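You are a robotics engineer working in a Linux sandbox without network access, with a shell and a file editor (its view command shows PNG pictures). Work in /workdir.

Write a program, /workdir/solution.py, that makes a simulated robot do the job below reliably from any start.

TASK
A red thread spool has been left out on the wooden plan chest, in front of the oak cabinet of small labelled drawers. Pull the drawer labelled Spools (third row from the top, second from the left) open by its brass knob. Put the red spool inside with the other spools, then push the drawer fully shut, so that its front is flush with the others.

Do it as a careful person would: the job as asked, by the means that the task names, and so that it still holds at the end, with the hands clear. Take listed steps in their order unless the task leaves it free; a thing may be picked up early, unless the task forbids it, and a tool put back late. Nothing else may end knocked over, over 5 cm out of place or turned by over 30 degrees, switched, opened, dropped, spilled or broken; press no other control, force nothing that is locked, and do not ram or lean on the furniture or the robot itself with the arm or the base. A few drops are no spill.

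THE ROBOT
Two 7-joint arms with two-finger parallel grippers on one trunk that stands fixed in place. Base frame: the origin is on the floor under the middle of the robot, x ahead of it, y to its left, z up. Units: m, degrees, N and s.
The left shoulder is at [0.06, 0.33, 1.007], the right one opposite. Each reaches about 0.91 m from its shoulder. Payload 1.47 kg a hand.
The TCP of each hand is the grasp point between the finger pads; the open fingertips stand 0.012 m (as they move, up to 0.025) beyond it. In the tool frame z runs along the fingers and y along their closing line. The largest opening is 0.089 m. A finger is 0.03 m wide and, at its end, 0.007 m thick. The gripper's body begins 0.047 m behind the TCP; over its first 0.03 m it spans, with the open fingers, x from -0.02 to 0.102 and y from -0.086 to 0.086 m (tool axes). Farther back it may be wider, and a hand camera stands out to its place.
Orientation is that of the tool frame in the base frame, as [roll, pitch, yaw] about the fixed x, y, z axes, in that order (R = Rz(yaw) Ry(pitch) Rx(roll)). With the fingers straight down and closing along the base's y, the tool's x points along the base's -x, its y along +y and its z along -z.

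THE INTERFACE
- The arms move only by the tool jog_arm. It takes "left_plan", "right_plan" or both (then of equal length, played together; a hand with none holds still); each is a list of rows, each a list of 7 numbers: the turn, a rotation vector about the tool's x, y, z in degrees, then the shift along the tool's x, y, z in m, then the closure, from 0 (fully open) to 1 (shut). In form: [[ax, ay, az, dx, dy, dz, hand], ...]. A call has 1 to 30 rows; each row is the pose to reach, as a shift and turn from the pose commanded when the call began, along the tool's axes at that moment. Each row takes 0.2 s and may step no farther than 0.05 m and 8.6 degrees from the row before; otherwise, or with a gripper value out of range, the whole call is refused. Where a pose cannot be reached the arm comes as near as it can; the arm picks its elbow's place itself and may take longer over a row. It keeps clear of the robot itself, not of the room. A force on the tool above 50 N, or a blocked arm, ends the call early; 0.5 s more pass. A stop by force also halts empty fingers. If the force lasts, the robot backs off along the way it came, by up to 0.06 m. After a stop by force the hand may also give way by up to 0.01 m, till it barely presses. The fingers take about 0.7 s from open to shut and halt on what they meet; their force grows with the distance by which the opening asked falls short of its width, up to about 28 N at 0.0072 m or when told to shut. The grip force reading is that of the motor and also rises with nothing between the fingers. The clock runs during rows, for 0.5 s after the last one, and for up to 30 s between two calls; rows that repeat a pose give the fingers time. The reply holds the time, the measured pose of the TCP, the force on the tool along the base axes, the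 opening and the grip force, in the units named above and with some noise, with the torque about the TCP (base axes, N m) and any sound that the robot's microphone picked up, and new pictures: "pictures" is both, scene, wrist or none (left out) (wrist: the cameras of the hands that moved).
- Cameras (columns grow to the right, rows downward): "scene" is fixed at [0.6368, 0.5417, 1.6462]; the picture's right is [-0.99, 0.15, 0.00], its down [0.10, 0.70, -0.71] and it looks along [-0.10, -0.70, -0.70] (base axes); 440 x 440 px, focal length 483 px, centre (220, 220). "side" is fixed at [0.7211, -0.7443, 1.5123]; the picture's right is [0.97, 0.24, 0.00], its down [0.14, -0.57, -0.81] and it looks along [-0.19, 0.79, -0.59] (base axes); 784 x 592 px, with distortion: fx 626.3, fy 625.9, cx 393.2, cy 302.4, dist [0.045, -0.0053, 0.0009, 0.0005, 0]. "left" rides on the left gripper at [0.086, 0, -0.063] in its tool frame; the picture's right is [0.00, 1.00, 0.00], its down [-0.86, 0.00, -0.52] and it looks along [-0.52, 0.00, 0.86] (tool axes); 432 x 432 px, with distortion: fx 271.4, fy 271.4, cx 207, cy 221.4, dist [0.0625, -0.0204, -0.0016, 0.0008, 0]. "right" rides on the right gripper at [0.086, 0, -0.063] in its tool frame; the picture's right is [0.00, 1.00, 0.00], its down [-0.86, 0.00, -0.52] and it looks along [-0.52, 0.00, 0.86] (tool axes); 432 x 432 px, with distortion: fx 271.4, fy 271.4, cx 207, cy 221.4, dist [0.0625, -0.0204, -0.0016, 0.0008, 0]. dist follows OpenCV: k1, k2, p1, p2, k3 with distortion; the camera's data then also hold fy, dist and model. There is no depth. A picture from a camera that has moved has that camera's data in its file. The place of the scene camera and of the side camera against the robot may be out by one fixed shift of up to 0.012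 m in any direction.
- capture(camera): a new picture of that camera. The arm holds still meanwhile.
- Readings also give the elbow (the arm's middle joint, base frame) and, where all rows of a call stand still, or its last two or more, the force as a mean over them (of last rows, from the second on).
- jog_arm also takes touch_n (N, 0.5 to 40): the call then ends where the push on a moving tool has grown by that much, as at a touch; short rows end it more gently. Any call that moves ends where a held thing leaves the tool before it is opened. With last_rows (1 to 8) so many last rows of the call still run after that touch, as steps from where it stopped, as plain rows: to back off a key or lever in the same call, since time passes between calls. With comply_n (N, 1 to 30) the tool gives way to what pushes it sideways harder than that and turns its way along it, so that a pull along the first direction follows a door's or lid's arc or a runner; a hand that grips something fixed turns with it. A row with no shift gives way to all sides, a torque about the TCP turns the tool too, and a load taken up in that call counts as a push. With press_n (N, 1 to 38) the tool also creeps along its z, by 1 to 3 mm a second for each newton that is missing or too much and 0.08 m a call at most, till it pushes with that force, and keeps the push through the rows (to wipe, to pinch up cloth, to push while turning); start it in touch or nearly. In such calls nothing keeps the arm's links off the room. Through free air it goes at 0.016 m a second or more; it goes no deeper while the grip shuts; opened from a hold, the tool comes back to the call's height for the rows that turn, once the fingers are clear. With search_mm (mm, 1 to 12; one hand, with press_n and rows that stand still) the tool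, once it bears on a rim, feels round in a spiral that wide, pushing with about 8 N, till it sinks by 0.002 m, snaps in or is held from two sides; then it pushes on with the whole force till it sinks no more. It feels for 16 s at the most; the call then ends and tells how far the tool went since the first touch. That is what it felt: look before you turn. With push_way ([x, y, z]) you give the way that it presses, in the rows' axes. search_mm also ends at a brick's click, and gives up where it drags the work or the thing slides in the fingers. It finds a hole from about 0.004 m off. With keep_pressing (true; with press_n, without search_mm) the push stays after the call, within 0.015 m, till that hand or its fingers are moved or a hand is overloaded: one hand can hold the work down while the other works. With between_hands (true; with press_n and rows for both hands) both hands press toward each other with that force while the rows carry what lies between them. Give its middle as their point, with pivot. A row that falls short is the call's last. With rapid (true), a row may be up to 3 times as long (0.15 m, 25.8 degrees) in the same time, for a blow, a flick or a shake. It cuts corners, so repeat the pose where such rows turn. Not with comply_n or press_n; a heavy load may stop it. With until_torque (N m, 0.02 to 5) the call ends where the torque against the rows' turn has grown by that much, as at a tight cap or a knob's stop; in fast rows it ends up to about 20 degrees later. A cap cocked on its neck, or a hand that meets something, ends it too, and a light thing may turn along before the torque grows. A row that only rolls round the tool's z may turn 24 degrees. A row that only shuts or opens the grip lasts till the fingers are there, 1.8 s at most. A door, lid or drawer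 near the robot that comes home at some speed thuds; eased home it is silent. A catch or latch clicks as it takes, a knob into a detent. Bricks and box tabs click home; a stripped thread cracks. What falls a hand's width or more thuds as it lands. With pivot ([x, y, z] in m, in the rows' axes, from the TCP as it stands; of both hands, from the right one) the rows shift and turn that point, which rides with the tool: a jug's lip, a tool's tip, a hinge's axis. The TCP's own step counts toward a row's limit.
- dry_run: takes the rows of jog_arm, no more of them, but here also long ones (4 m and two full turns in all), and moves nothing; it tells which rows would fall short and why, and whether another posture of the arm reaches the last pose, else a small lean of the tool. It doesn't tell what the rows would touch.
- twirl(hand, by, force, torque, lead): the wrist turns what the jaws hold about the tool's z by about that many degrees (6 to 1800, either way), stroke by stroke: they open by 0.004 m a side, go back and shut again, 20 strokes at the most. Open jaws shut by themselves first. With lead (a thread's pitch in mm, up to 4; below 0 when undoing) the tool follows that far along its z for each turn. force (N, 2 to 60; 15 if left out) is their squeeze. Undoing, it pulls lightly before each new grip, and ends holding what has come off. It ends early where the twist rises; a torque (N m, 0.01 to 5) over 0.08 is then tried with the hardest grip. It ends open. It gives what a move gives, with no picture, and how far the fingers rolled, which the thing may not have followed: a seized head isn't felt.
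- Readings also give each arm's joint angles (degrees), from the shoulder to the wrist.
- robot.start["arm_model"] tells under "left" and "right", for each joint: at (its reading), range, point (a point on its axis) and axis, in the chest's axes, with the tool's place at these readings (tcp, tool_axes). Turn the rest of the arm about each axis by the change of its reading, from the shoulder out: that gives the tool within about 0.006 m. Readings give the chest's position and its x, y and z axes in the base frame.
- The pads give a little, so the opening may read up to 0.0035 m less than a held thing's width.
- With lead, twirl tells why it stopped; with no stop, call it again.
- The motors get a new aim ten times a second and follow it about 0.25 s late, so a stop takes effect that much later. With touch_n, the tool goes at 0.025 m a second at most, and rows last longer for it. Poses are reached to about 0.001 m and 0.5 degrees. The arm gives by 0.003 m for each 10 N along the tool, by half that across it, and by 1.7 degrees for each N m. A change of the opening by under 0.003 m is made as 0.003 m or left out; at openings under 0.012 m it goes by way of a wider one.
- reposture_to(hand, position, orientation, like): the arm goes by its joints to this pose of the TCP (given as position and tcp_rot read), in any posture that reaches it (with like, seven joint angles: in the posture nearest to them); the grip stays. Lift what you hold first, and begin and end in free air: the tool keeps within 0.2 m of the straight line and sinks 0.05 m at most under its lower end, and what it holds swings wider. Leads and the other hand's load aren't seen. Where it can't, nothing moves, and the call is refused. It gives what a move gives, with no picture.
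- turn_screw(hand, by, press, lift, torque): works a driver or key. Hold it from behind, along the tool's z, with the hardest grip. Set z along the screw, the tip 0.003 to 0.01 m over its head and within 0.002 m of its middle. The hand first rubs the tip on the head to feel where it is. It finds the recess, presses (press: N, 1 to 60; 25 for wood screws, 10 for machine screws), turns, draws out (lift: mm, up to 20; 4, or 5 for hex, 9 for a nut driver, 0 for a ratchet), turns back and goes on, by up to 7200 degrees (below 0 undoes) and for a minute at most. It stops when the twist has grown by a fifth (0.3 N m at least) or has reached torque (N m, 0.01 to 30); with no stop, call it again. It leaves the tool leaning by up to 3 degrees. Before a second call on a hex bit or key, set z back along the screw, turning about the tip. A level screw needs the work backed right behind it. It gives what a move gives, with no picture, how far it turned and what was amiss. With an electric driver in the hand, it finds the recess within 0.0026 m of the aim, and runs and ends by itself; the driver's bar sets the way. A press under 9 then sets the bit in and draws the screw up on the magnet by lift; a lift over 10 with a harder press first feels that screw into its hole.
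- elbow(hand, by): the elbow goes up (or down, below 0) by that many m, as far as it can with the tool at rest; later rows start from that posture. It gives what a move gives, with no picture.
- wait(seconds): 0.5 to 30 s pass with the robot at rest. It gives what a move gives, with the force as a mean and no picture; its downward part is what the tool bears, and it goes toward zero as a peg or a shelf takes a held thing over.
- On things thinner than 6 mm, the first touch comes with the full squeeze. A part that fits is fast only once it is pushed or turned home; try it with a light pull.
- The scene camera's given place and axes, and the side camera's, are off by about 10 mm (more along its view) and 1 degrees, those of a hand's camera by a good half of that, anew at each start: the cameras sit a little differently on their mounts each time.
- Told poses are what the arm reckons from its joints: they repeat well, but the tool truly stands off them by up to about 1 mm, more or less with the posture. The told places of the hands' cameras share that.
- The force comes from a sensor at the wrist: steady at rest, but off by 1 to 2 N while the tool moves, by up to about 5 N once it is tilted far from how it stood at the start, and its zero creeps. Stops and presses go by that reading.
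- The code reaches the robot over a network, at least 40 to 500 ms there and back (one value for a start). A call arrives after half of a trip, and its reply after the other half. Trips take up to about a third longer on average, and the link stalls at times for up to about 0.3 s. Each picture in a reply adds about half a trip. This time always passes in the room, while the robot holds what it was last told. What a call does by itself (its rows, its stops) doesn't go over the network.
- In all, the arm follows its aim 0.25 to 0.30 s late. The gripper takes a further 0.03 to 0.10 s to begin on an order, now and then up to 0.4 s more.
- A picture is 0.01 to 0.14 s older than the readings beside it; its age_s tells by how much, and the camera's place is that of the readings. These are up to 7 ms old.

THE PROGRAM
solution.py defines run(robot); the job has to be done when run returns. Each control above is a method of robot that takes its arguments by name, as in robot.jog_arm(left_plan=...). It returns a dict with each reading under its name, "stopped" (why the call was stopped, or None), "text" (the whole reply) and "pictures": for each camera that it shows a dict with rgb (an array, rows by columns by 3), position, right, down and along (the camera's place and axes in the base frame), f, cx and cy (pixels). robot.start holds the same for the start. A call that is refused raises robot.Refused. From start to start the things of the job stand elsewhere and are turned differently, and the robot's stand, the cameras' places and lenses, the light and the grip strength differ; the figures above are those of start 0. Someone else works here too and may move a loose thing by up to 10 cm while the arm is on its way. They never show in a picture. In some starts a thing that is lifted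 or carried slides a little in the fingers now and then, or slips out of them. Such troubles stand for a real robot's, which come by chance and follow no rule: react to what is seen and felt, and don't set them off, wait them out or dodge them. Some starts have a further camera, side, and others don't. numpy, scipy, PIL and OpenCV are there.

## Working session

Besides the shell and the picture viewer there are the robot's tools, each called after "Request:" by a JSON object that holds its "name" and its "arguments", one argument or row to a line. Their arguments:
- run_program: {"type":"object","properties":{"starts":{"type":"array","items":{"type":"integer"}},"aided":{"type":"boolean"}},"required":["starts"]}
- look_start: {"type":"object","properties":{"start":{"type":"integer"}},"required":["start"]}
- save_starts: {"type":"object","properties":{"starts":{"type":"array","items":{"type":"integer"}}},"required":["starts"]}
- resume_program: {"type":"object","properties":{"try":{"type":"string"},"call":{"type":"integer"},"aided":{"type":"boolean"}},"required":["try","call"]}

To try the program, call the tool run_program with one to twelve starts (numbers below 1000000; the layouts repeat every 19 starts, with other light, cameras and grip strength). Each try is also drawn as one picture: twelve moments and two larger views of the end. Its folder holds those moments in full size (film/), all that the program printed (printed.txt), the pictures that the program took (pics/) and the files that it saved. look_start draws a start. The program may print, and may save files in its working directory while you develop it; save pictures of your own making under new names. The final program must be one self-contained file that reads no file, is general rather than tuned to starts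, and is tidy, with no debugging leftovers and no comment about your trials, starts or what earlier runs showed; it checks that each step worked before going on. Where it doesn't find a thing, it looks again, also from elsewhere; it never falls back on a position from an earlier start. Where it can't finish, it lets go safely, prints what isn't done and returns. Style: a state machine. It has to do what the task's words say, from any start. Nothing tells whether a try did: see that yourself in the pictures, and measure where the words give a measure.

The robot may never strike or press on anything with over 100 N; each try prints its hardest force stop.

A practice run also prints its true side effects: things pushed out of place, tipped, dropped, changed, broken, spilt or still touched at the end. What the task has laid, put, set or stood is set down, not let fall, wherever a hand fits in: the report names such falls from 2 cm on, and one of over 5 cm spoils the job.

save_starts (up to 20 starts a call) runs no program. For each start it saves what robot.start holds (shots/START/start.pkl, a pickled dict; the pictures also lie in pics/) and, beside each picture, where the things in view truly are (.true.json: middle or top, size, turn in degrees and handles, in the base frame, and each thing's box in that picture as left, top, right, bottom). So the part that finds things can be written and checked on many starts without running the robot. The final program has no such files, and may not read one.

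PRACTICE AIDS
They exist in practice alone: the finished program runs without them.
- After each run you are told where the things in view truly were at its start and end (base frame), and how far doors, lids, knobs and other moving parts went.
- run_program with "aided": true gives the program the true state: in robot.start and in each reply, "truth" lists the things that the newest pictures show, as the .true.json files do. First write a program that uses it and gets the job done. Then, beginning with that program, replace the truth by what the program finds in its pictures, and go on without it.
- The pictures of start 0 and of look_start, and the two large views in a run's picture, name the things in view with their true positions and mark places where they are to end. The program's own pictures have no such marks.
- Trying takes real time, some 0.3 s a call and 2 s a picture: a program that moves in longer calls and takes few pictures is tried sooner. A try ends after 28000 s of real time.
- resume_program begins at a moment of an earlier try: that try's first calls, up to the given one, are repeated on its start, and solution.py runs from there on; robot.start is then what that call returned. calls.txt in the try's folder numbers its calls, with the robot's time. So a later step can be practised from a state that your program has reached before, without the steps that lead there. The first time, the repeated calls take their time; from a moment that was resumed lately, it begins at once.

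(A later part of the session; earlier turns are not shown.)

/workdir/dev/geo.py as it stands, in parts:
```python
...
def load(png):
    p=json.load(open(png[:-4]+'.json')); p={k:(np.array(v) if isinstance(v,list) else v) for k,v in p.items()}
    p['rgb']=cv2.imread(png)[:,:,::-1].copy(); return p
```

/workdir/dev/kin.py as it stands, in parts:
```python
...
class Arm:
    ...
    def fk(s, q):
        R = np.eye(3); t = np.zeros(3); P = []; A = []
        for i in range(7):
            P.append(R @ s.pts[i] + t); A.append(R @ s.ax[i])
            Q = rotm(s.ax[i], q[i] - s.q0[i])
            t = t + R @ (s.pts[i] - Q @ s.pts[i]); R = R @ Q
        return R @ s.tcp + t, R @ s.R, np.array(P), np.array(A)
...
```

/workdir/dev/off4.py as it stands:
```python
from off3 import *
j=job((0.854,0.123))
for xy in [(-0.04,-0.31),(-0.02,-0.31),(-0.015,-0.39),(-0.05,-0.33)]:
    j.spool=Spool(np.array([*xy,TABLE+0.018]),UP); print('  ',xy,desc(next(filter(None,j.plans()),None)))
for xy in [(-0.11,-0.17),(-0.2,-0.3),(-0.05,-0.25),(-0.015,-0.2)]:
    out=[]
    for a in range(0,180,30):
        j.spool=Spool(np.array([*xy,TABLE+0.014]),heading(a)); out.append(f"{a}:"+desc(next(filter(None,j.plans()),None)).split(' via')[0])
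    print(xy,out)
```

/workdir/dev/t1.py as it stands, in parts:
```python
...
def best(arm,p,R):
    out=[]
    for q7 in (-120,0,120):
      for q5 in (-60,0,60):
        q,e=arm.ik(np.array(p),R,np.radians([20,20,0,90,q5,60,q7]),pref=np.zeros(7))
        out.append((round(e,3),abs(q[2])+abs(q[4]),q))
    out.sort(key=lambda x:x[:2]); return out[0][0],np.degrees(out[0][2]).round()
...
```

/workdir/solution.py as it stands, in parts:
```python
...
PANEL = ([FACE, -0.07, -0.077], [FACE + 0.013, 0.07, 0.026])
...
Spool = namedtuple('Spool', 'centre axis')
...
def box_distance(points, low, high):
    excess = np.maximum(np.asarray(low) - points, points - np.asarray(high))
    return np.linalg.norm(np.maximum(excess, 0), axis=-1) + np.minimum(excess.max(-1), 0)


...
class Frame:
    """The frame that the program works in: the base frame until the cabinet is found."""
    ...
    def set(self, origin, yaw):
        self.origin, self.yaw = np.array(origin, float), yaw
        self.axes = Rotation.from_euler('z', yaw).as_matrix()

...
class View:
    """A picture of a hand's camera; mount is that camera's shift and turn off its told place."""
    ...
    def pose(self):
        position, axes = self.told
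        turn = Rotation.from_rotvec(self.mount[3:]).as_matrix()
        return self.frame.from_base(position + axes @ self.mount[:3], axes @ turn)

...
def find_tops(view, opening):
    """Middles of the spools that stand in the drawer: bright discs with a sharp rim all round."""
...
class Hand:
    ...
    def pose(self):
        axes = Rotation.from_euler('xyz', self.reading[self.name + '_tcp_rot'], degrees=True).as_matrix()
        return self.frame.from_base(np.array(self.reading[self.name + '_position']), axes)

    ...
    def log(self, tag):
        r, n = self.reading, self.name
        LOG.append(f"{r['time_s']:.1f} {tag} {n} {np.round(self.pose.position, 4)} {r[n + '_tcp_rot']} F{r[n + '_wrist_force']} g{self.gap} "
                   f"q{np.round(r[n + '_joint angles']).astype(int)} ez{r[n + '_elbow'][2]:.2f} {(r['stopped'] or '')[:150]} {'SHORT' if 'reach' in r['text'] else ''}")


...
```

Request:
{"name": "run_program", "arguments": {
  "starts": [2,4,5,6,7,14]
}}

```text
start 2: the program ran to its end; ended at 230 s after 135 calls; force stops 0; side effects: none; picture: runs/008_start2/film.png
truly, at the start (base frame, m): spools drawer middle [0.933, 0.123, 0.897], slid to 0.0 (shut 0.0, open 0.21); thread spool middle [0.673, -0.2, 0.758], turned 0.0 degrees
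truly, at the end (base frame, m): spools drawer middle [0.933, 0.123, 0.897], slid to 0.0 (shut 0.0, open 0.21); thread spool middle [0.92, 0.09, 0.893], turned -35.0 degrees; bunch of keys middle [0.613, 0.28, 0.743], turned 30.0 degrees; chalk drawer middle [0.933, 0.123, 1.012], slid to 0.0 (shut 0.0, open 0.21); slides drawer middle [0.933, 0.123, 1.127], slid to 0.0 (shut 0.0, open 0.21); stamps drawer middle [0.933, 0.277, 1.012], slid to 0.0 (shut 0.0, open 0.21); bulbs drawer middle [0.933, -0.032, 1.012], slid to 0.0 (shut 0.0, open 0.21); coins drawer middle [0.933, 0.277, 1.127], slid to 0.0 (shut 0.0, open 0.21); keys drawer middle [0.933, -0.032, 1.127], slid to 0.0 (shut 0.0, open 0.21); corks drawer middle [0.933, 0.277, 0.897], slid to 0.0 (shut 0.0, open 0.21); clips drawer middle [0.933, -0.032, 0.897], slid to 0.0 (shut 0.0, open 0.21); pebbles drawer middle [0.933, 0.123, 0.782], slid to 0.0 (shut 0.0, open 0.21); bag with stamps middle [0.63, -0.47, 0.74], its own corners [[0.559, -0.539, 0.74], [0.708, -0.531, 0.74], [0.701, -0.401, 0.74], [0.552, -0.409, 0.74]], 100% lying open
truly, parts that move: spools drawer slides from 0 (shut) to 210 (open) mm: 0 at the start, 0 to 206.6 on the way, 0 at the end; chalk drawer slides from 0 (shut) to 210 (open) mm: 0 at the start, 0 to 0 on the way, 0 at the end; corks drawer slides from 0 (shut) to 210 (open) mm: 0 at the start, 0 to 0 on the way, 0 at the end; stamps drawer slides from 0 (shut) to 210 (open) mm: 0 at the start, 0 to 0 on the way, 0 at the end; clips drawer slides from 0 (shut) to 210 (open) mm: 0 at the start, 0 to 0 on the way, 0 at the end; bulbs drawer slides from 0 (shut) to 210 (open) mm: 0 at the start, 0 to 0 on the way, 0 at the end; pebbles drawer slides from 0 (shut) to 210 (open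) mm: 0 at the start, 0 to 0 on the way, 0 at the end; slides drawer slides from 0 (shut) to 210 (open) mm: 0 at the start, 0 to 0 on the way, 0 at the end
r took [ 0.742 -0.224] up az -11 lean 25
l took [ 0.676 -0.088] up az -24 lean 30
carry: the left hand was stopped: stopped in row 6 (left hand): the held thing left the tool; the commanded pose is now the measur
l took [ 0.724 -0.024] up az 12 lean 30
Done: the red spool is in the Spools drawer, and the drawer is shut.

start 4: the program ran to its end; ended at 196 s after 111 calls; force stops 0; side effects: none; picture: runs/008_start4/film.png
truly, at the start (base frame, m): spools drawer middle [0.983, 0.123, 0.897], slid to 0.0 (shut 0.0, open 0.21); thread spool middle [0.785, -0.2, 0.758], turned 0.0 degrees
truly, at the end (base frame, m): spools drawer middle [0.983, 0.123, 0.897], slid to 0.0 (shut 0.0, open 0.21); thread spool middle [0.97, 0.084, 0.893], turned -35.0 degrees; bunch of keys middle [0.725, 0.28, 0.743], turned 30.0 degrees; chalk drawer middle [0.983, 0.123, 1.012], slid to 0.0 (shut 0.0, open 0.21); slides drawer middle [0.983, 0.123, 1.127], slid to 0.0 (shut 0.0, open 0.21); bulbs drawer middle [0.983, -0.032, 1.012], slid to 0.0 (shut 0.0, open 0.21); stamps drawer middle [0.983, 0.277, 1.012], slid to 0.0 (shut 0.0, open 0.21); keys drawer middle [0.983, -0.032, 1.127], slid to 0.0 (shut 0.0, open 0.21); coins drawer middle [0.983, 0.277, 1.127], slid to 0.0 (shut 0.0, open 0.21); clips drawer middle [0.983, -0.032, 0.897], slid to 0.0 (shut 0.0, open 0.21); corks drawer middle [0.983, 0.277, 0.897], slid to 0.0 (shut 0.0, open 0.21); pebbles drawer middle [0.983, 0.123, 0.782], slid to 0.0 (shut 0.0, open 0.21)
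truly, parts that move: spools drawer slides from 0 (shut) to 210 (open) mm: 0 at the start, 0 to 204.3 on the way, 0 at the end; chalk drawer slides from 0 (shut) to 210 (open) mm: 0 at the start, 0 to 0 on the way, 0 at the end; corks drawer slides from 0 (shut) to 210 (open) mm: 0 at the start, 0 to 0 on the way, 0 at the end; stamps drawer slides from 0 (shut) to 210 (open) mm: 0 at the start, 0 to 0 on the way, 0 at the end; clips drawer slides from 0 (shut) to 210 (open) mm: 0 at the start, 0 to 0 on the way, 0 at the end; bulbs drawer slides from 0 (shut) to 210 (open) mm: 0 at the start, 0 to 0 on the way, 0 at the end; pebbles drawer slides from 0 (shut) to 210 (open) mm: 0 at the start, 0 to 0 on the way, 0 at the end; slides drawer slides from 0 (shut) to 210 (open) mm: 0 at the start, 0 to 0 on the way, 0 at the end
r took [ 0.786 -0.198] up az 10 lean 35
l took [ 0.628 -0.106] up az -38 lean 30
Done: the red spool is in the Spools drawer, and the drawer is shut.

start 5: the program ran to its end; ended at 171 s after 98 calls; force stops 0; side effects: none; picture: runs/008_start5/film.png
truly, at the start (base frame, m): spools drawer middle [0.933, 0.073, 0.897], slid to 0.0 (shut 0.0, open 0.21); thread spool middle [0.715, -0.25, 0.758], turned 0.0 degrees
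truly, at the end (base frame, m): spools drawer middle [0.933, 0.073, 0.897], slid to -0.0 (shut 0.0, open 0.21); thread spool middle [0.916, 0.04, 0.893], turned -48.0 degrees; bunch of keys middle [0.655, 0.23, 0.743], turned 30.0 degrees; chalk drawer middle [0.933, 0.073, 1.012], slid to 0.0 (shut 0.0, open 0.21); slides drawer middle [0.933, 0.073, 1.127], slid to 0.0 (shut 0.0, open 0.21); stamps drawer middle [0.933, 0.228, 1.012], slid to 0.0 (shut 0.0, open 0.21); bulbs drawer middle [0.933, -0.082, 1.012], slid to 0.0 (shut 0.0, open 0.21); coins drawer middle [0.933, 0.228, 1.127], slid to 0.0 (shut 0.0, open 0.21); keys drawer middle [0.933, -0.082, 1.127], slid to 0.0 (shut 0.0, open 0.21); corks drawer middle [0.933, 0.228, 0.897], slid to 0.0 (shut 0.0, open 0.21); clips drawer middle [0.933, -0.082, 0.897], slid to 0.0 (shut 0.0, open 0.21); pebbles drawer middle [0.933, 0.073, 0.782], slid to 0.0 (shut 0.0, open 0.21)
truly, parts that move: spools drawer slides from 0 (shut) to 210 (open) mm: 0 at the start, 0 to 205.2 on the way, -0 at the end; chalk drawer slides from 0 (shut) to 210 (open) mm: 0 at the start, 0 to 0 on the way, 0 at the end; clips drawer slides from 0 (shut) to 210 (open) mm: 0 at the start, 0 to 0 on the way, 0 at the end; bulbs drawer slides from 0 (shut) to 210 (open) mm: 0 at the start, 0 to 0 on the way, 0 at the end; corks drawer slides from 0 (shut) to 210 (open) mm: 0 at the start, 0 to 0 on the way, 0 at the end; stamps drawer slides from 0 (shut) to 210 (open) mm: 0 at the start, 0 to 0 on the way, 0 at the end; pebbles drawer slides from 0 (shut) to 210 (open) mm: 0 at the start, 0 to 0 on the way, 0 at the end; slides drawer slides from 0 (shut) to 210 (open) mm: 0 at the start, 0 to 0 on the way, 0 at the end
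r took [ 0.714 -0.251] up az 7 lean 25
l took [ 0.675 -0.138] up az -27 lean 30
Done: the red spool is in the Spools drawer, and the drawer is shut.

start 6: the program ran to its end; ended at 188 s after 87 calls; force stops 0; side effects: none; picture: runs/008_start6/film.png
truly, at the start (base frame, m): spools drawer middle [0.983, 0.123, 0.897], slid to 0.0 (shut 0.0, open 0.21); thread spool middle [0.727, -0.2, 0.758], turned 0.0 degrees
truly, at the end (base frame, m): spools drawer middle [0.983, 0.123, 0.897], slid to -0.0 (shut 0.0, open 0.21); thread spool middle [0.97, 0.085, 0.893], turned -55.0 degrees; bunch of keys middle [0.667, 0.28, 0.743], turned 30.0 degrees; chalk drawer middle [0.983, 0.123, 1.012], slid to 0.0 (shut 0.0, open 0.21); slides drawer middle [0.983, 0.123, 1.127], slid to 0.0 (shut 0.0, open 0.21); bulbs drawer middle [0.983, -0.032, 1.012], slid to 0.0 (shut 0.0, open 0.21); stamps drawer middle [0.983, 0.277, 1.012], slid to 0.0 (shut 0.0, open 0.21); keys drawer middle [0.983, -0.032, 1.127], slid to 0.0 (shut 0.0, open 0.21); coins drawer middle [0.983, 0.277, 1.127], slid to 0.0 (shut 0.0, open 0.21); clips drawer middle [0.983, -0.032, 0.897], slid to 0.0 (shut 0.0, open 0.21); corks drawer middle [0.983, 0.277, 0.897], slid to 0.0 (shut 0.0, open 0.21); pebbles drawer middle [0.983, 0.123, 0.782], slid to 0.0 (shut 0.0, open 0.21)
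truly, parts that move: spools drawer slides from 0 (shut) to 210 (open) mm: 0 at the start, 0 to 205.2 on the way, -0 at the end; chalk drawer slides from 0 (shut) to 210 (open) mm: 0 at the start, 0 to 0 on the way, 0 at the end; stamps drawer slides from 0 (shut) to 210 (open) mm: 0 at the start, 0 to 0 on the way, 0 at the end; bulbs drawer slides from 0 (shut) to 210 (open) mm: 0 at the start, 0 to 0 on the way, 0 at the end; corks drawer slides from 0 (shut) to 210 (open) mm: 0 at the start, 0 to 0 on the way, 0 at the end; clips drawer slides from 0 (shut) to 210 (open) mm: 0 at the start, 0 to 0 on the way, 0 at the end; slides drawer slides from 0 (shut) to 210 (open) mm: 0 at the start, 0 to 0 on the way, 0 at the end; pebbles drawer slides from 0 (shut) to 210 (open) mm: 0 at the start, 0 to 0 on the way, 0 at the end
l took [ 0.752 -0.124] up az -34 lean 30
Done: the red spool is in the Spools drawer, and the drawer is shut.

start 7: the program ran to its end; ended at 157 s after 84 calls; force stops 0; side effects: none; picture: runs/008_start7/film.png
truly, at the start (base frame, m): spools drawer middle [0.933, 0.123, 0.897], slid to 0.0 (shut 0.0, open 0.21); thread spool middle [0.7, -0.2, 0.758], turned 0.0 degrees
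truly, at the end (base frame, m): spools drawer middle [0.933, 0.123, 0.897], slid to -0.0 (shut 0.0, open 0.21); thread spool middle [0.919, 0.087, 0.893], turned -49.0 degrees; bunch of keys middle [0.64, 0.28, 0.743], turned 30.0 degrees; chalk drawer middle [0.933, 0.123, 1.012], slid to 0.0 (shut 0.0, open 0.21); slides drawer middle [0.933, 0.123, 1.127], slid to 0.0 (shut 0.0, open 0.21); bulbs drawer middle [0.933, -0.032, 1.012], slid to 0.0 (shut 0.0, open 0.21); stamps drawer middle [0.933, 0.277, 1.012], slid to 0.0 (shut 0.0, open 0.21); keys drawer middle [0.933, -0.032, 1.127], slid to 0.0 (shut 0.0, open 0.21); coins drawer middle [0.933, 0.277, 1.127], slid to 0.0 (shut 0.0, open 0.21); clips drawer middle [0.933, -0.032, 0.897], slid to 0.0 (shut 0.0, open 0.21); corks drawer middle [0.933, 0.277, 0.897], slid to 0.0 (shut 0.0, open 0.21); pebbles drawer middle [0.933, 0.123, 0.782], slid to 0.0 (shut 0.0, open 0.21)
truly, parts that move: spools drawer slides from 0 (shut) to 210 (open) mm: 0 at the start, 0 to 206.9 on the way, -0 at the end; chalk drawer slides from 0 (shut) to 210 (open) mm: 0 at the start, 0 to 0 on the way, 0 at the end; corks drawer slides from 0 (shut) to 210 (open) mm: 0 at the start, 0 to 0 on the way, 0 at the end; stamps drawer slides from 0 (shut) to 210 (open) mm: 0 at the start, 0 to 0 on the way, 0 at the end; clips drawer slides from 0 (shut) to 210 (open) mm: 0 at the start, 0 to 0 on the way, 0 at the end; bulbs drawer slides from 0 (shut) to 210 (open) mm: 0 at the start, 0 to 0 on the way, 0 at the end; pebbles drawer slides from 0 (shut) to 210 (open) mm: 0 at the start, 0 to 0 on the way, 0 at the end; slides drawer slides from 0 (shut) to 210 (open) mm: 0 at the start, 0 to 0 on the way, 0 at the end
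l took [ 0.701 -0.199] up az -40 lean 30
Done: the red spool is in the Spools drawer, and the drawer is shut.

start 14: the program ran to its end; ended at 168 s after 98 calls; force stops 0; side effects: none; picture: runs/008_start14/film.png
truly, at the start (base frame, m): spools drawer middle [0.933, 0.073, 0.897], slid to 0.0 (shut 0.0, open 0.21); thread spool middle [0.679, -0.25, 0.758], turned 0.0 degrees
truly, at the end (base frame, m): spools drawer middle [0.933, 0.073, 0.897], slid to -0.0 (shut 0.0, open 0.21); thread spool middle [0.916, 0.038, 0.893], turned -48.0 degrees; bunch of keys middle [0.619, 0.23, 0.743], turned 30.0 degrees; chalk drawer middle [0.933, 0.073, 1.012], slid to 0.0 (shut 0.0, open 0.21); slides drawer middle [0.933, 0.073, 1.127], slid to 0.0 (shut 0.0, open 0.21); stamps drawer middle [0.933, 0.228, 1.012], slid to 0.0 (shut 0.0, open 0.21); bulbs drawer middle [0.933, -0.082, 1.012], slid to 0.0 (shut 0.0, open 0.21); coins drawer middle [0.933, 0.228, 1.127], slid to 0.0 (shut 0.0, open 0.21); keys drawer middle [0.933, -0.082, 1.127], slid to 0.0 (shut 0.0, open 0.21); corks drawer middle [0.933, 0.228, 0.897], slid to 0.0 (shut 0.0, open 0.21); clips drawer middle [0.933, -0.082, 0.897], slid to 0.0 (shut 0.0, open 0.21); pebbles drawer middle [0.933, 0.073, 0.782], slid to 0.0 (shut 0.0, open 0.21)
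truly, parts that move: spools drawer slides from 0 (shut) to 210 (open) mm: 0 at the start, 0 to 206 on the way, -0 at the end; chalk drawer slides from 0 (shut) to 210 (open) mm: 0 at the start, 0 to 0 on the way, 0 at the end; clips drawer slides from 0 (shut) to 210 (open) mm: 0 at the start, 0 to 0 on the way, 0 at the end; bulbs drawer slides from 0 (shut) to 210 (open) mm: 0 at the start, 0 to 0 on the way, 0 at the end; corks drawer slides from 0 (shut) to 210 (open) mm: 0 at the start, 0 to 0 on the way, 0 at the end; stamps drawer slides from 0 (shut) to 210 (open) mm: 0 at the start, 0 to 0 on the way, 0 at the end; pebbles drawer slides from 0 (shut) to 210 (open) mm: 0 at the start, 0 to 0 on the way, 0 at the end; slides drawer slides from 0 (shut) to 210 (open) mm: 0 at the start, 0 to 0 on the way, 0 at the end
r took [ 0.679 -0.251] up az 7 lean 25
l took [ 0.675 -0.137] up az -27 lean 30
Done: the red spool is in the Spools drawer, and the drawer is shut.
```

```bash
cd /workdir; cat > dev/summ.py <<'E'
import sys,re,glob,numpy as np
for d in sorted(sum((glob.glob(f'/workdir/runs/{a}_start*') for a in sys.argv[1:]),[])):
    L=open(d+'/log.txt').read().split('\n')
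    g=lambda p:[m for l in L for m in re.findall(p,l)]
    cab=g(r'# cab (\[.*?\] \S+)'); seen=[float(x) for x in g(r'# seen Spool.* (\S+)$')]; no=[round(float(x),2) for x in g(r'# seen None (\S+)$')]
    op=[round(float(x)*1000,1) for x in g(r'# opening (\S+)')]; ab=[round(float(x)*1000,1) for x in g(r'# above (\S+)')]
    tops=[]
    for l in L:
        if l.startswith('# tops'):
            n=int(l.split()[2]); v=eval(re.search(r'\[.*\]',l).group(0)); tops.append(f"{n}({v[n-7][0] if 0<=n-7<len(v) else '?'}/{v[n-6][0] if 0<=n-6<len(v) else '-'})"+(' red%.2f'%float(l.split()[-1]) if 'red' in l else ''))
    q=np.array([[int(x) for x in m.split()] for m in g(r'q\[([-\d ]+)\]')])
    F=np.array([eval(m) for m in g(r' F(\[.*?\])')])
    print(d.split('/')[-1],cab[0] if cab else '', 'seen',round(min(seen or [0]),2),no,'op',op,'ab',ab,' '.join(tops),'gap',[round(float(x)*1000,1) for x in g(r'# gap .* (\S+)$')],'q357',np.abs(q).max(0)[[2,4,6]],'ez',min(g(r'ez(\S+)')),'F',np.abs(F).max(),'short',len(g('SHORT')))
E
python3 dev/summ.py 008; time python3 dev/off4.py; grep -B8 -A12 "left the tool" runs/008_start2/log.txt | sed 's/array//g' | sed -E 's/\] \[[^]]*\] F/] F/' | cut -c1-130 | head -24
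```

```text
008_start14 [0.824  0.0729 0.9429] 0.05 seen 0.88 [] op [-0.2, 206.3, 202.0, -0.2] ab [0.9, 0.9] 8(0.62/0.16) 8(0.59/0.21) 9(0.63/0.19) red0.10 gap [3.5] q357 [ 51  70 136] ez 1.10 F 6.7 short 0
008_start2 [0.8254 0.1208 0.9433] -0.24 seen 0.86 [] op [-0.2, 206.0, 205.4, -0.3] ab [0.3, -0.8] 8(0.63/0.21) 8(0.56/0.27) 8(0.62/0.19) red0.02 8(0.56/0.27) red0.03 9(0.63/0.19) red0.04 gap [3.5, 3.5, 3.5] q357 [148  63 137] ez 1.09 F 4.1 short 0
008_start4 [0.8752 0.1211 0.9431] -0.04 seen 0.89 [0.4] op [0.4, 204.8, 204.4, 0.3] ab [0.3, -0.0] 8(0.65/0.24) 8(0.61/0.32) 9(0.66/0.19) red0.12 gap [2.5, 2.5] q357 [ 34  56 136] ez 1.07 F 4.9 short 0
008_start5 [0.8241 0.0712 0.9424] -0.08 seen 0.88 [] op [0.4, 204.7, 200.4, -0.2] ab [0.2, 1.0] 8(0.64/0.17) 8(0.61/0.22) 9(0.64/0.19) red0.06 gap [4.0] q357 [ 50  69 136] ez 1.10 F 4.8 short 0
008_start6 [0.8731 0.1221 0.9423] 0.04 seen 0.87 [] op [0.3, 205.6, 205.4, 0.5] ab [1.3] 8(0.65/0.21) 8(0.57/0.27) 9(0.66/0.18) red0.10 gap [3.2] q357 [ 36  57 136] ez 1.05 F 6.5 short 0
008_start7 [0.8245 0.1224 0.9409] 0.06 seen 0.85 [] op [-0.6, 206.8, 204.3, -0.7] ab [1.3] 8(0.63/0.22) 8(0.58/0.26) 9(0.64/0.19) red0.11 gap [4.0, 4.0] q357 [ 39  64 136] ez 1.04 F 7.5 short 0
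   (-0.04, -0.31) rho l55 t0 w28
   (-0.02, -0.31) rho l62 t-10 w28
   (-0.015, -0.39) rho l62 t0 w28
   (-0.05, -0.33) rho l55 t0 w28
   gap (30, 0.028, False) 5,  0.   ])), azimuth=-80, lean=30, width=0.028) 0.0023810450928202238
   gap (30, 0.036, False) 174, 0.   ])), azimuth=-80, lean=30, width=0.036) 0.001074842621585935
(-0.11, -0.17) ['0:lIN l30 t28 w28', '30:rho l25 t8 w28', '60:rho l25 t38 w28', '90:lIN l30 t28 w36', '120:rho l25 t8 w36', '150:rho l25 t38 w36']
(-0.2, -0.3) ['0:lIN l30 t40 w28', '30:lIN l30 t-20 w36', '60:lIN l30 t10 w36', '90:lIN l30 t40 w36', '120:lIN l30 t-20 w28', '150:lIN l30 t10 w28']
(-0.05, -0.25) ['0:NONE', '30:NONE', '60:NONE', '90:rho l55 t-15 w36', '120:rho l55 t15 w36', '150:NONE']
(-0.015, -0.2) ['0:NONE', '30:NONE', '60:NONE', '90:NONE', '120:NONE', '150:NONE']
# seen Spool(centre=([-0.1502, -0.2092, -0.185 ]), axis=([0., 0., 1.])) 0.9066839814186096
127.2 jog left [-0.1778 -0.1958 -0.1276] F[0.5, 0.2, 0.1] g0.0581 q[ 21  44  15  92 -42  20  42] ez1.18  
# seen Spool(centre=([-0.1488, -0.2091, -0.185 ]), axis=([0., 0., 1.])) 0.8888692259788513
130.6 jog left [-0.1561 -0.2062 -0.166 ] F[0.2, 0.2, 0.1] g0.0581 q[ 22  52  15  84 -45  19  43] ez1.15  
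132.2 grip left [-0.1561 -0.2062 -0.1657] F[0.3, 0.2, 0.1] g0.0273 q[ 22  52  15  84 -45  19  43] ez1.15  
# carry
133.5 jog left [-0.1563 -0.206  -0.152 ] F[0.3, 0.2, -0.2] g0.0273 q[ 21  51  16  84 -44  21  42] ez1.15  
135.5 jog left [-0.1177 -0.1677 -0.1506] F[0.1, -0.1, -0.3] g0.0273 q[ 21  52  12  79 -42  24  46] ez1.15  
137.4 jog left [-0.1176 -0.1676 -0.0876] F[0.4, 0.0, 0.0] g0.0 q[ 20  46  16  80 -38  30  42] ez1.17 stopped in row 6 (left hand):
# the left hand was stopped: stopped in row 6 (left hand): the held thing left the tool; the commanded pose is now the measured on
139.0 jog left [-0.1394 -0.1615 -0.0488] F[0.2, 0.1, 0.0] g0.0 q[ 18  39  17  86 -36  31  42] ez1.20  
140.6 jog left [-0.224  -0.1402 -0.0009] F[0.1, 0.2, 0.0] g0.0 q[ 16  20  20 108 -34  29  44] ez1.27  
142.2 jog left [-0.2727 -0.1281  0.1003] F[0.1, 0.1, 0.2] g0.0 q[ 13   4  24 110 -20  40  35] ez1.30  
# check_drawer
144.1 grip left [-0.2726 -0.1282  0.1002] F[0.3, 0.1, 0.1] g0.0889 q[ 13   4  24 110 -20  40  35] ez1.30  
146.0 jog left [-0.1693  0.0004  0.0851] F[0.5, 0.1, -0.1] g0.0889 q[  1   8  19 112  -4  25   1] ez1.29  
# tops 8 [(0.67, 0.4), (0.62, 0.41), (0.19, 0.04), (0.19, -0.02), (0.18, -0.04)] red 0.02404871
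147.3 jog left [-0.1597 -0.0305  0.085 ] F[0.3, 0.3, 0.1] g0.0889 q[  2  12  20 107  -4  27  -2] ez1.28  
# tops 8 [(0.71, 0.49), (0.56, 0.32), (0.27, 0.08), (0.21, -0.01), (0.2, -0.03)] red 0.025022537
# search_table
150.0 jog left [-0.4354 -0.0178  0.0977] F[0.3, 0.3, -0.3] g0.0889 q[ 14 -44  20 155  27  32 -20] ez1.25  
# seen Spool(centre=([-0.1012, -0.1458, -0.185 ]), axis=([0., 0., 1.])) 0.9023852944374084
real	0m3.901s
user	0m3.810s
sys	0m0.192s
```

```bash
cd /workdir; cat > dev/links.py <<'E'
import sys,re,glob,pickle,numpy as np
sys.path.insert(0,'/workdir/dev'); sys.path.insert(0,'/workdir')
from kin import Arm
from solution import box_distance,PANEL
s=pickle.load(open('/workdir/shots/0/start.pkl','rb')); A={h:Arm(s,h) for h in('left','right')}
for d in sorted(sum((glob.glob(f'/workdir/runs/{a}_start*') for a in sys.argv[1:]),[])):
    L=open(d+'/log.txt').read().split('\n'); o=None; op=0; best=[]; prev={}
    for l in L:
        m=re.match(r'# cab \[(.*?)\]',l)
        if m: o=np.array(m.group(1).split(),float)
        m=re.match(r'# opening (\S+)',l)
        if m: op=float(m.group(1))
        if l.startswith('# shut_drawer') or l.startswith('# open_drawer'): op=0
        m=re.match(r'(\S+) \S+ (left|right) \[(.*?)\].*q\[([-\d ]+)\]',l)
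        if m and o is not None:
            h=m.group(2); q=np.radians(np.array(m.group(4).split(),float)); q0=prev.get(h,q); prev[h]=q
            if op<0.1: continue
            for t in np.linspace(0.2,1,5):
                p,R,P,_=A[h].fk(q0+(q-q0)*t); fl=p-0.247*R[:,2]
                for name,a,b in(('j7',p-0.15*R[:,2],p-0.26*R[:,2]),('off',fl,P[5]),('fore',P[5],P[3])):
                    X=np.linspace(a,b,15)-o+[op,0,0]
                    dd=min(box_distance(X,*PANEL).min(),box_distance(X,[-0.026,-.01,-.052],[0,.01,-.031]).min())
                    best.append((round(dd,3),name,h,m.group(1),m.group(3),(P[5]-o).round(3).tolist()))
    print(d.split('/')[-1],[ (n,min(b[0] for b in best if b[1]==n)) for n in('j7','off','fore')],min(best)[1:])
E
python3 dev/links.py 008 | sed 's/np.float64//g'; grep -E "q\[ *-?[0-9]+ +-?[0-9]+ +-?1[0-9][0-9] " runs/008_start2/log.txt | head -3 | cut -c1-150; grep -B3 -m1 -E "q\[ *-?[0-9]+ +-?[0-9]+ +-?1[0-9][0-9] " runs/008_start2/log.txt | cut -c1-150
```

```text
008_start14 [('j7', (-0.004)), ('off', (0.066)), ('fore', (0.069))] ('j7', 'left', '161.4', '-0.0512  0.0004 -0.0371', [-0.303, -0.022, -0.063])
008_start2 [('j7', (-0.003)), ('off', (0.059)), ('fore', (0.062))] ('j7', 'left', '222.8', '-0.0534 -0.0002 -0.0385', [-0.307, -0.014, -0.065])
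008_start4 [('j7', (-0.001)), ('off', (0.071)), ('fore', (0.082))] ('j7', 'left', '189.1', '-0.0525 -0.0003 -0.0386', [-0.31, -0.018, -0.072])
008_start5 [('j7', (-0.001)), ('off', (0.066)), ('fore', (0.069))] ('j7', 'left', '163.9', '-0.0514  0.0002 -0.0383', [-0.303, -0.021, -0.062])
008_start6 [('j7', (-0.003)), ('off', (0.069)), ('fore', (0.08))] ('j7', 'left', '178.8', '-0.0505  0.0001 -0.0389', [-0.309, -0.023, -0.07])
008_start7 [('j7', (-0.004)), ('off', (0.065)), ('fore', (0.072))] ('j7', 'left', '149.6', '-0.0522 -0.     -0.0384', [-0.306, -0.013, -0.063])
110.4 jog right [-0.2965 -0.2685  0.1003] [179.5, -25.0, 21.6] F[0.5, 0.1, 0.4] g0.0576 q[-94  26 123 125 -33  47  24] ez1.28  
154.1 jog left [-0.2648 -0.1814  0.1002] [-179.9, -30.0, 12.0] F[-0.2, -0.2, 0.0] g0.0889 q[-83 -33 113  90   9  55  47] ez1.24  
155.6 grip left [-0.2649 -0.1813  0.1001] [-179.9, -30.1, 12.0] F[0.1, 0.0, 0.0] g0.0581 q[-83 -33 113  90   9  55  47] ez1.24  
105.3 grip right [-0.1557 -0.2126 -0.1652] [179.7, -25.1, 21.7] F[0.3, 0.1, 0.5] g0.0576 q[-12  46  35 102 -61  22  41] ez1.18  
106.9 jog right [-0.1737 -0.2193 -0.1247] [179.7, -25.2, 21.7] F[0.3, 0.5, 0.5] g0.0576 q[-17  39  40 108 -56  23  39] ez1.21  
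108.3 jog right [-0.2511 -0.2503 -0.0747] [-179.9, -25.2, 21.5] F[0.3, 0.2, 0.5] g0.0576 q[-34  20  53 128 -44  18  32] ez1.27  
110.4 jog right [-0.2965 -0.2685  0.1003] [179.5, -25.0, 21.6] F[0.5, 0.1, 0.4] g0.0576 q[-94  26 123 125 -33  47  24] ez1.28  
```

```bash
cd /workdir; sed -i "s/        if m: op=float(m.group(1))/        if m: op=float(m.group(1)) if not shut else 0\n        if l.startswith('# shut_drawer'): shut=True/; s/o=None; op=0;/o=None; op=0; shut=False;/" dev/links.py; python3 dev/links.py 008 | sed 's/np.float64//g'
cat > dev/rv.py <<'E'
import sys,re,glob,numpy as np
sys.path.insert(0,'/workdir/dev'); sys.path.insert(0,'/workdir')
from solution import *
from geo import load
np.set_printoptions(precision=4, suppress=True, linewidth=200, legacy='1.25')
def views(d):
    L=open(d+'/log.txt').read().split('\n'); i=[k for k,l in enumerate(L) if l.startswith('# cab')][0]
    m=re.match(r'# cab \[(.*?)\] (\S+)',L[i]); fr=Frame(); fr.set(np.array(m.group(1).split(),float),math.radians(float(m.group(2))))
    M=np.array(eval(re.search(r'\[\[.*\]\]',L[i+1]).group(0)))
    return [(f.split('/')[-1][:-4],View(load(f),M[int('right' in f)],fr)) for f in sorted(glob.glob(d+'/pics/*t.png'))]
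if __name__=='__main__':
  for d in sys.argv[1:]:
    ref=None; print(d)
    for n,v in views(d)[6:]:
        if 'left' not in n: continue
        T=np.array(find_tops(v,0.206))
        if len(T)<2: continue
        if ref is None: ref=T
        D=T[:,None,:2]-ref[None,:,:2]; k=np.linalg.norm(D,axis=2).argmin(1); D=D[np.arange(len(T)),k]
        print('  ',n,v.pose.position.round(3),len(T),np.median(D,0)*1000)
E
python3 dev/rv.py runs/008_start5 runs/008_start14 runs/008_start7; awk '/# carry/{n++} n==2' runs/008_start5/log.txt | head -22 | sed 's/array//g' | sed -E 's/\] \[[^]]*\] F/] F/' | cut -c1-120
```

```text
008_start14 [('j7', (0.075)), ('off', (0.066)), ('fore', (0.069))] ('off', 'left', '107.7', '-0.1192 -0.1698 -0.1497', [-0.272, -0.073, 0.034])
008_start2 [('j7', (0.068)), ('off', (0.059)), ('fore', (0.062))] ('off', 'left', '135.5', '-0.1177 -0.1677 -0.1506', [-0.263, -0.067, 0.043])
008_start4 [('j7', (0.079)), ('off', (0.079)), ('fore', (0.087))] ('j7', 'left', '132.6', '-0.1184 -0.1677 -0.1514', [-0.287, -0.09, 0.027])
008_start5 [('j7', (0.074)), ('off', (0.066)), ('fore', (0.069))] ('off', 'left', '108.9', '-0.1178 -0.1684 -0.1503', [-0.27, -0.072, 0.04])
008_start6 [('j7', (0.079)), ('off', (0.077)), ('fore', (0.085))] ('off', 'left', '113.3', '-0.118  -0.1674 -0.1507', [-0.285, -0.091, 0.028])
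008_start7 [('j7', (0.072)), ('off', (0.065)), ('fore', (0.072))] ('off', 'left', '93.0', '-0.1165 -0.1673 -0.1519', [-0.275, -0.079, 0.028])
runs/008_start5
   038_left [-0.137 -0.009  0.185] 8 [0. 0.]
   040_left [-0.129 -0.043  0.184] 8 [0. 0.]
   090_left [-0.093 -0.062  0.15 ] 5 [5. 0.]
   092_left [-0.106 -0.066  0.113] 4 [4.5 0. ]
   104_left [-0.138 -0.009  0.184] 9 [6. 0.]
runs/008_start14
   038_left [-0.142 -0.015  0.197] 8 [0. 0.]
   040_left [-0.133 -0.047  0.197] 8 [0. 0.]
   089_left [-0.1   -0.068  0.163] 4 [5. 0.]
   091_left [-0.113 -0.071  0.127] 5 [ 4. -1.]
   103_left [-0.142 -0.014  0.198] 9 [5. 0.]
   108_left [-0.412 -0.004  0.202] 2 [-13.5   1.5]
runs/008_start7
   034_left [-0.4   -0.001  0.187] 2 [0. 0.]
   039_left [-0.14  -0.011  0.178] 8 [60. -1.]
   041_left [-0.132 -0.044  0.179] 8 [ 61. -17.]
   075_left [-0.097 -0.061  0.146] 4 [109.5  -1. ]
   077_left [-0.106 -0.064  0.108] 4 [ 85. -17.]
   089_left [-0.14  -0.011  0.178] 9 [ 63. -10.]
# carry
106.8 jog left [-0.1547 -0.2047 -0.1515] F[-0.1, -0.3, -0.1] g0.0269 q[ 27  56  14  75 -36  24  34] ez1.13  
108.9 jog left [-0.1178 -0.1684 -0.1503] F[-0.2, -0.4, 0.2] g0.0269 q[ 28  57  10  70 -34  26  40] ez1.12  
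113.5 jog left [-0.1172 -0.1684  0.0537] F[-0.1, -0.3, -0.1] g0.0269 q[ 26  45  18  60 -28  50  30] ez1.18  
117.1 jog left [-0.1119 -0.0244  0.0547] F[0.0, -0.2, 0.1] g0.0269 q[-14  41  47  76 -10  51 -41] ez1.20  
119.0 jog left [-0.11   -0.0238  0.0185] F[-0.1, -0.2, 0.2] g0.0269 q[-12  52  50  64 -11  63 -62] ez1.16  
122.4 jog left [-0.1097 -0.0232 -0.0169] F[-0.3, -0.1, 0.3] g0.0269 q[-13  54  49  67 -12  58 -62] ez1.15  
126.5 jog left [-0.1101 -0.0232 -0.0305] F[-0.3, -0.2, 0.7] g0.0269 q[-13  54  49  69 -12  56 -63] ez1.15 stopped in row
# above 0.0009712364136139594
127.9 grip left [-0.11   -0.0232 -0.0305] F[-0.1, -0.2, 0.3] g0.0336 q[-13  54  49  69 -12  56 -63] ez1.15  
130.8 jog left [-0.1104 -0.0241  0.019 ] F[-0.1, -0.1, 0.2] g0.0336 q[-12  52  50  64 -11  63 -62] ez1.16  
132.6 jog left [-0.1123 -0.0241  0.0544] F[-0.1, -0.3, 0.3] g0.0336 q[-13  41  46  76  -9  50 -41] ez1.21  
133.8 jog left [-0.1525 -0.024   0.0944] F[-0.1, -0.4, 0.6] g0.0336 q[-18  31  50  85  -4  51 -41] ez1.24  
# check_drawer
135.5 grip left [-0.1526 -0.0244  0.0942] F[-0.2, -0.1, 0.3] g0.0888 q[-18  31  50  85  -4  51 -41] ez1.24  
138.3 jog left [-0.1701 -0.0003  0.0848] F[-0.3, -0.4, 0.3] g0.0888 q[ -6  13  32 108 -18  27  17] ez1.28  
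# tops 9 [(0.82, 0.66), (0.71, 0.45), (0.64, 0.35), (0.19, -0.07), (0.17, -0.02)] red 0.062699504
# shut_drawer
140.5 jog left [-0.3203  0.0007  0.15  ] F[-0.4, -0.4, 0.6] g0.0888 q[ -3 -17  33 123   2  43  14] ez1.30  
143.5 rep left [-0.3561 -0.0002  0.1   ] F[0.1, -0.5, 0.4] g0.0888 q[ 50  10  13 142  69 -70 -26] ez1.29  
144.5 jog left [-0.356  -0.0001  0.1002] F[0.0, -0.5, 0.4] g0.0888 q[ 50  10  13 142  69 -70 -27] ez1.29  
145.6 jog left [-0.3547 -0.0001  0.0999] F[-0.1, -0.4, 0.4] g0.0888 q[ 50  11  13 142  68 -71 -26] ez1.28  
```

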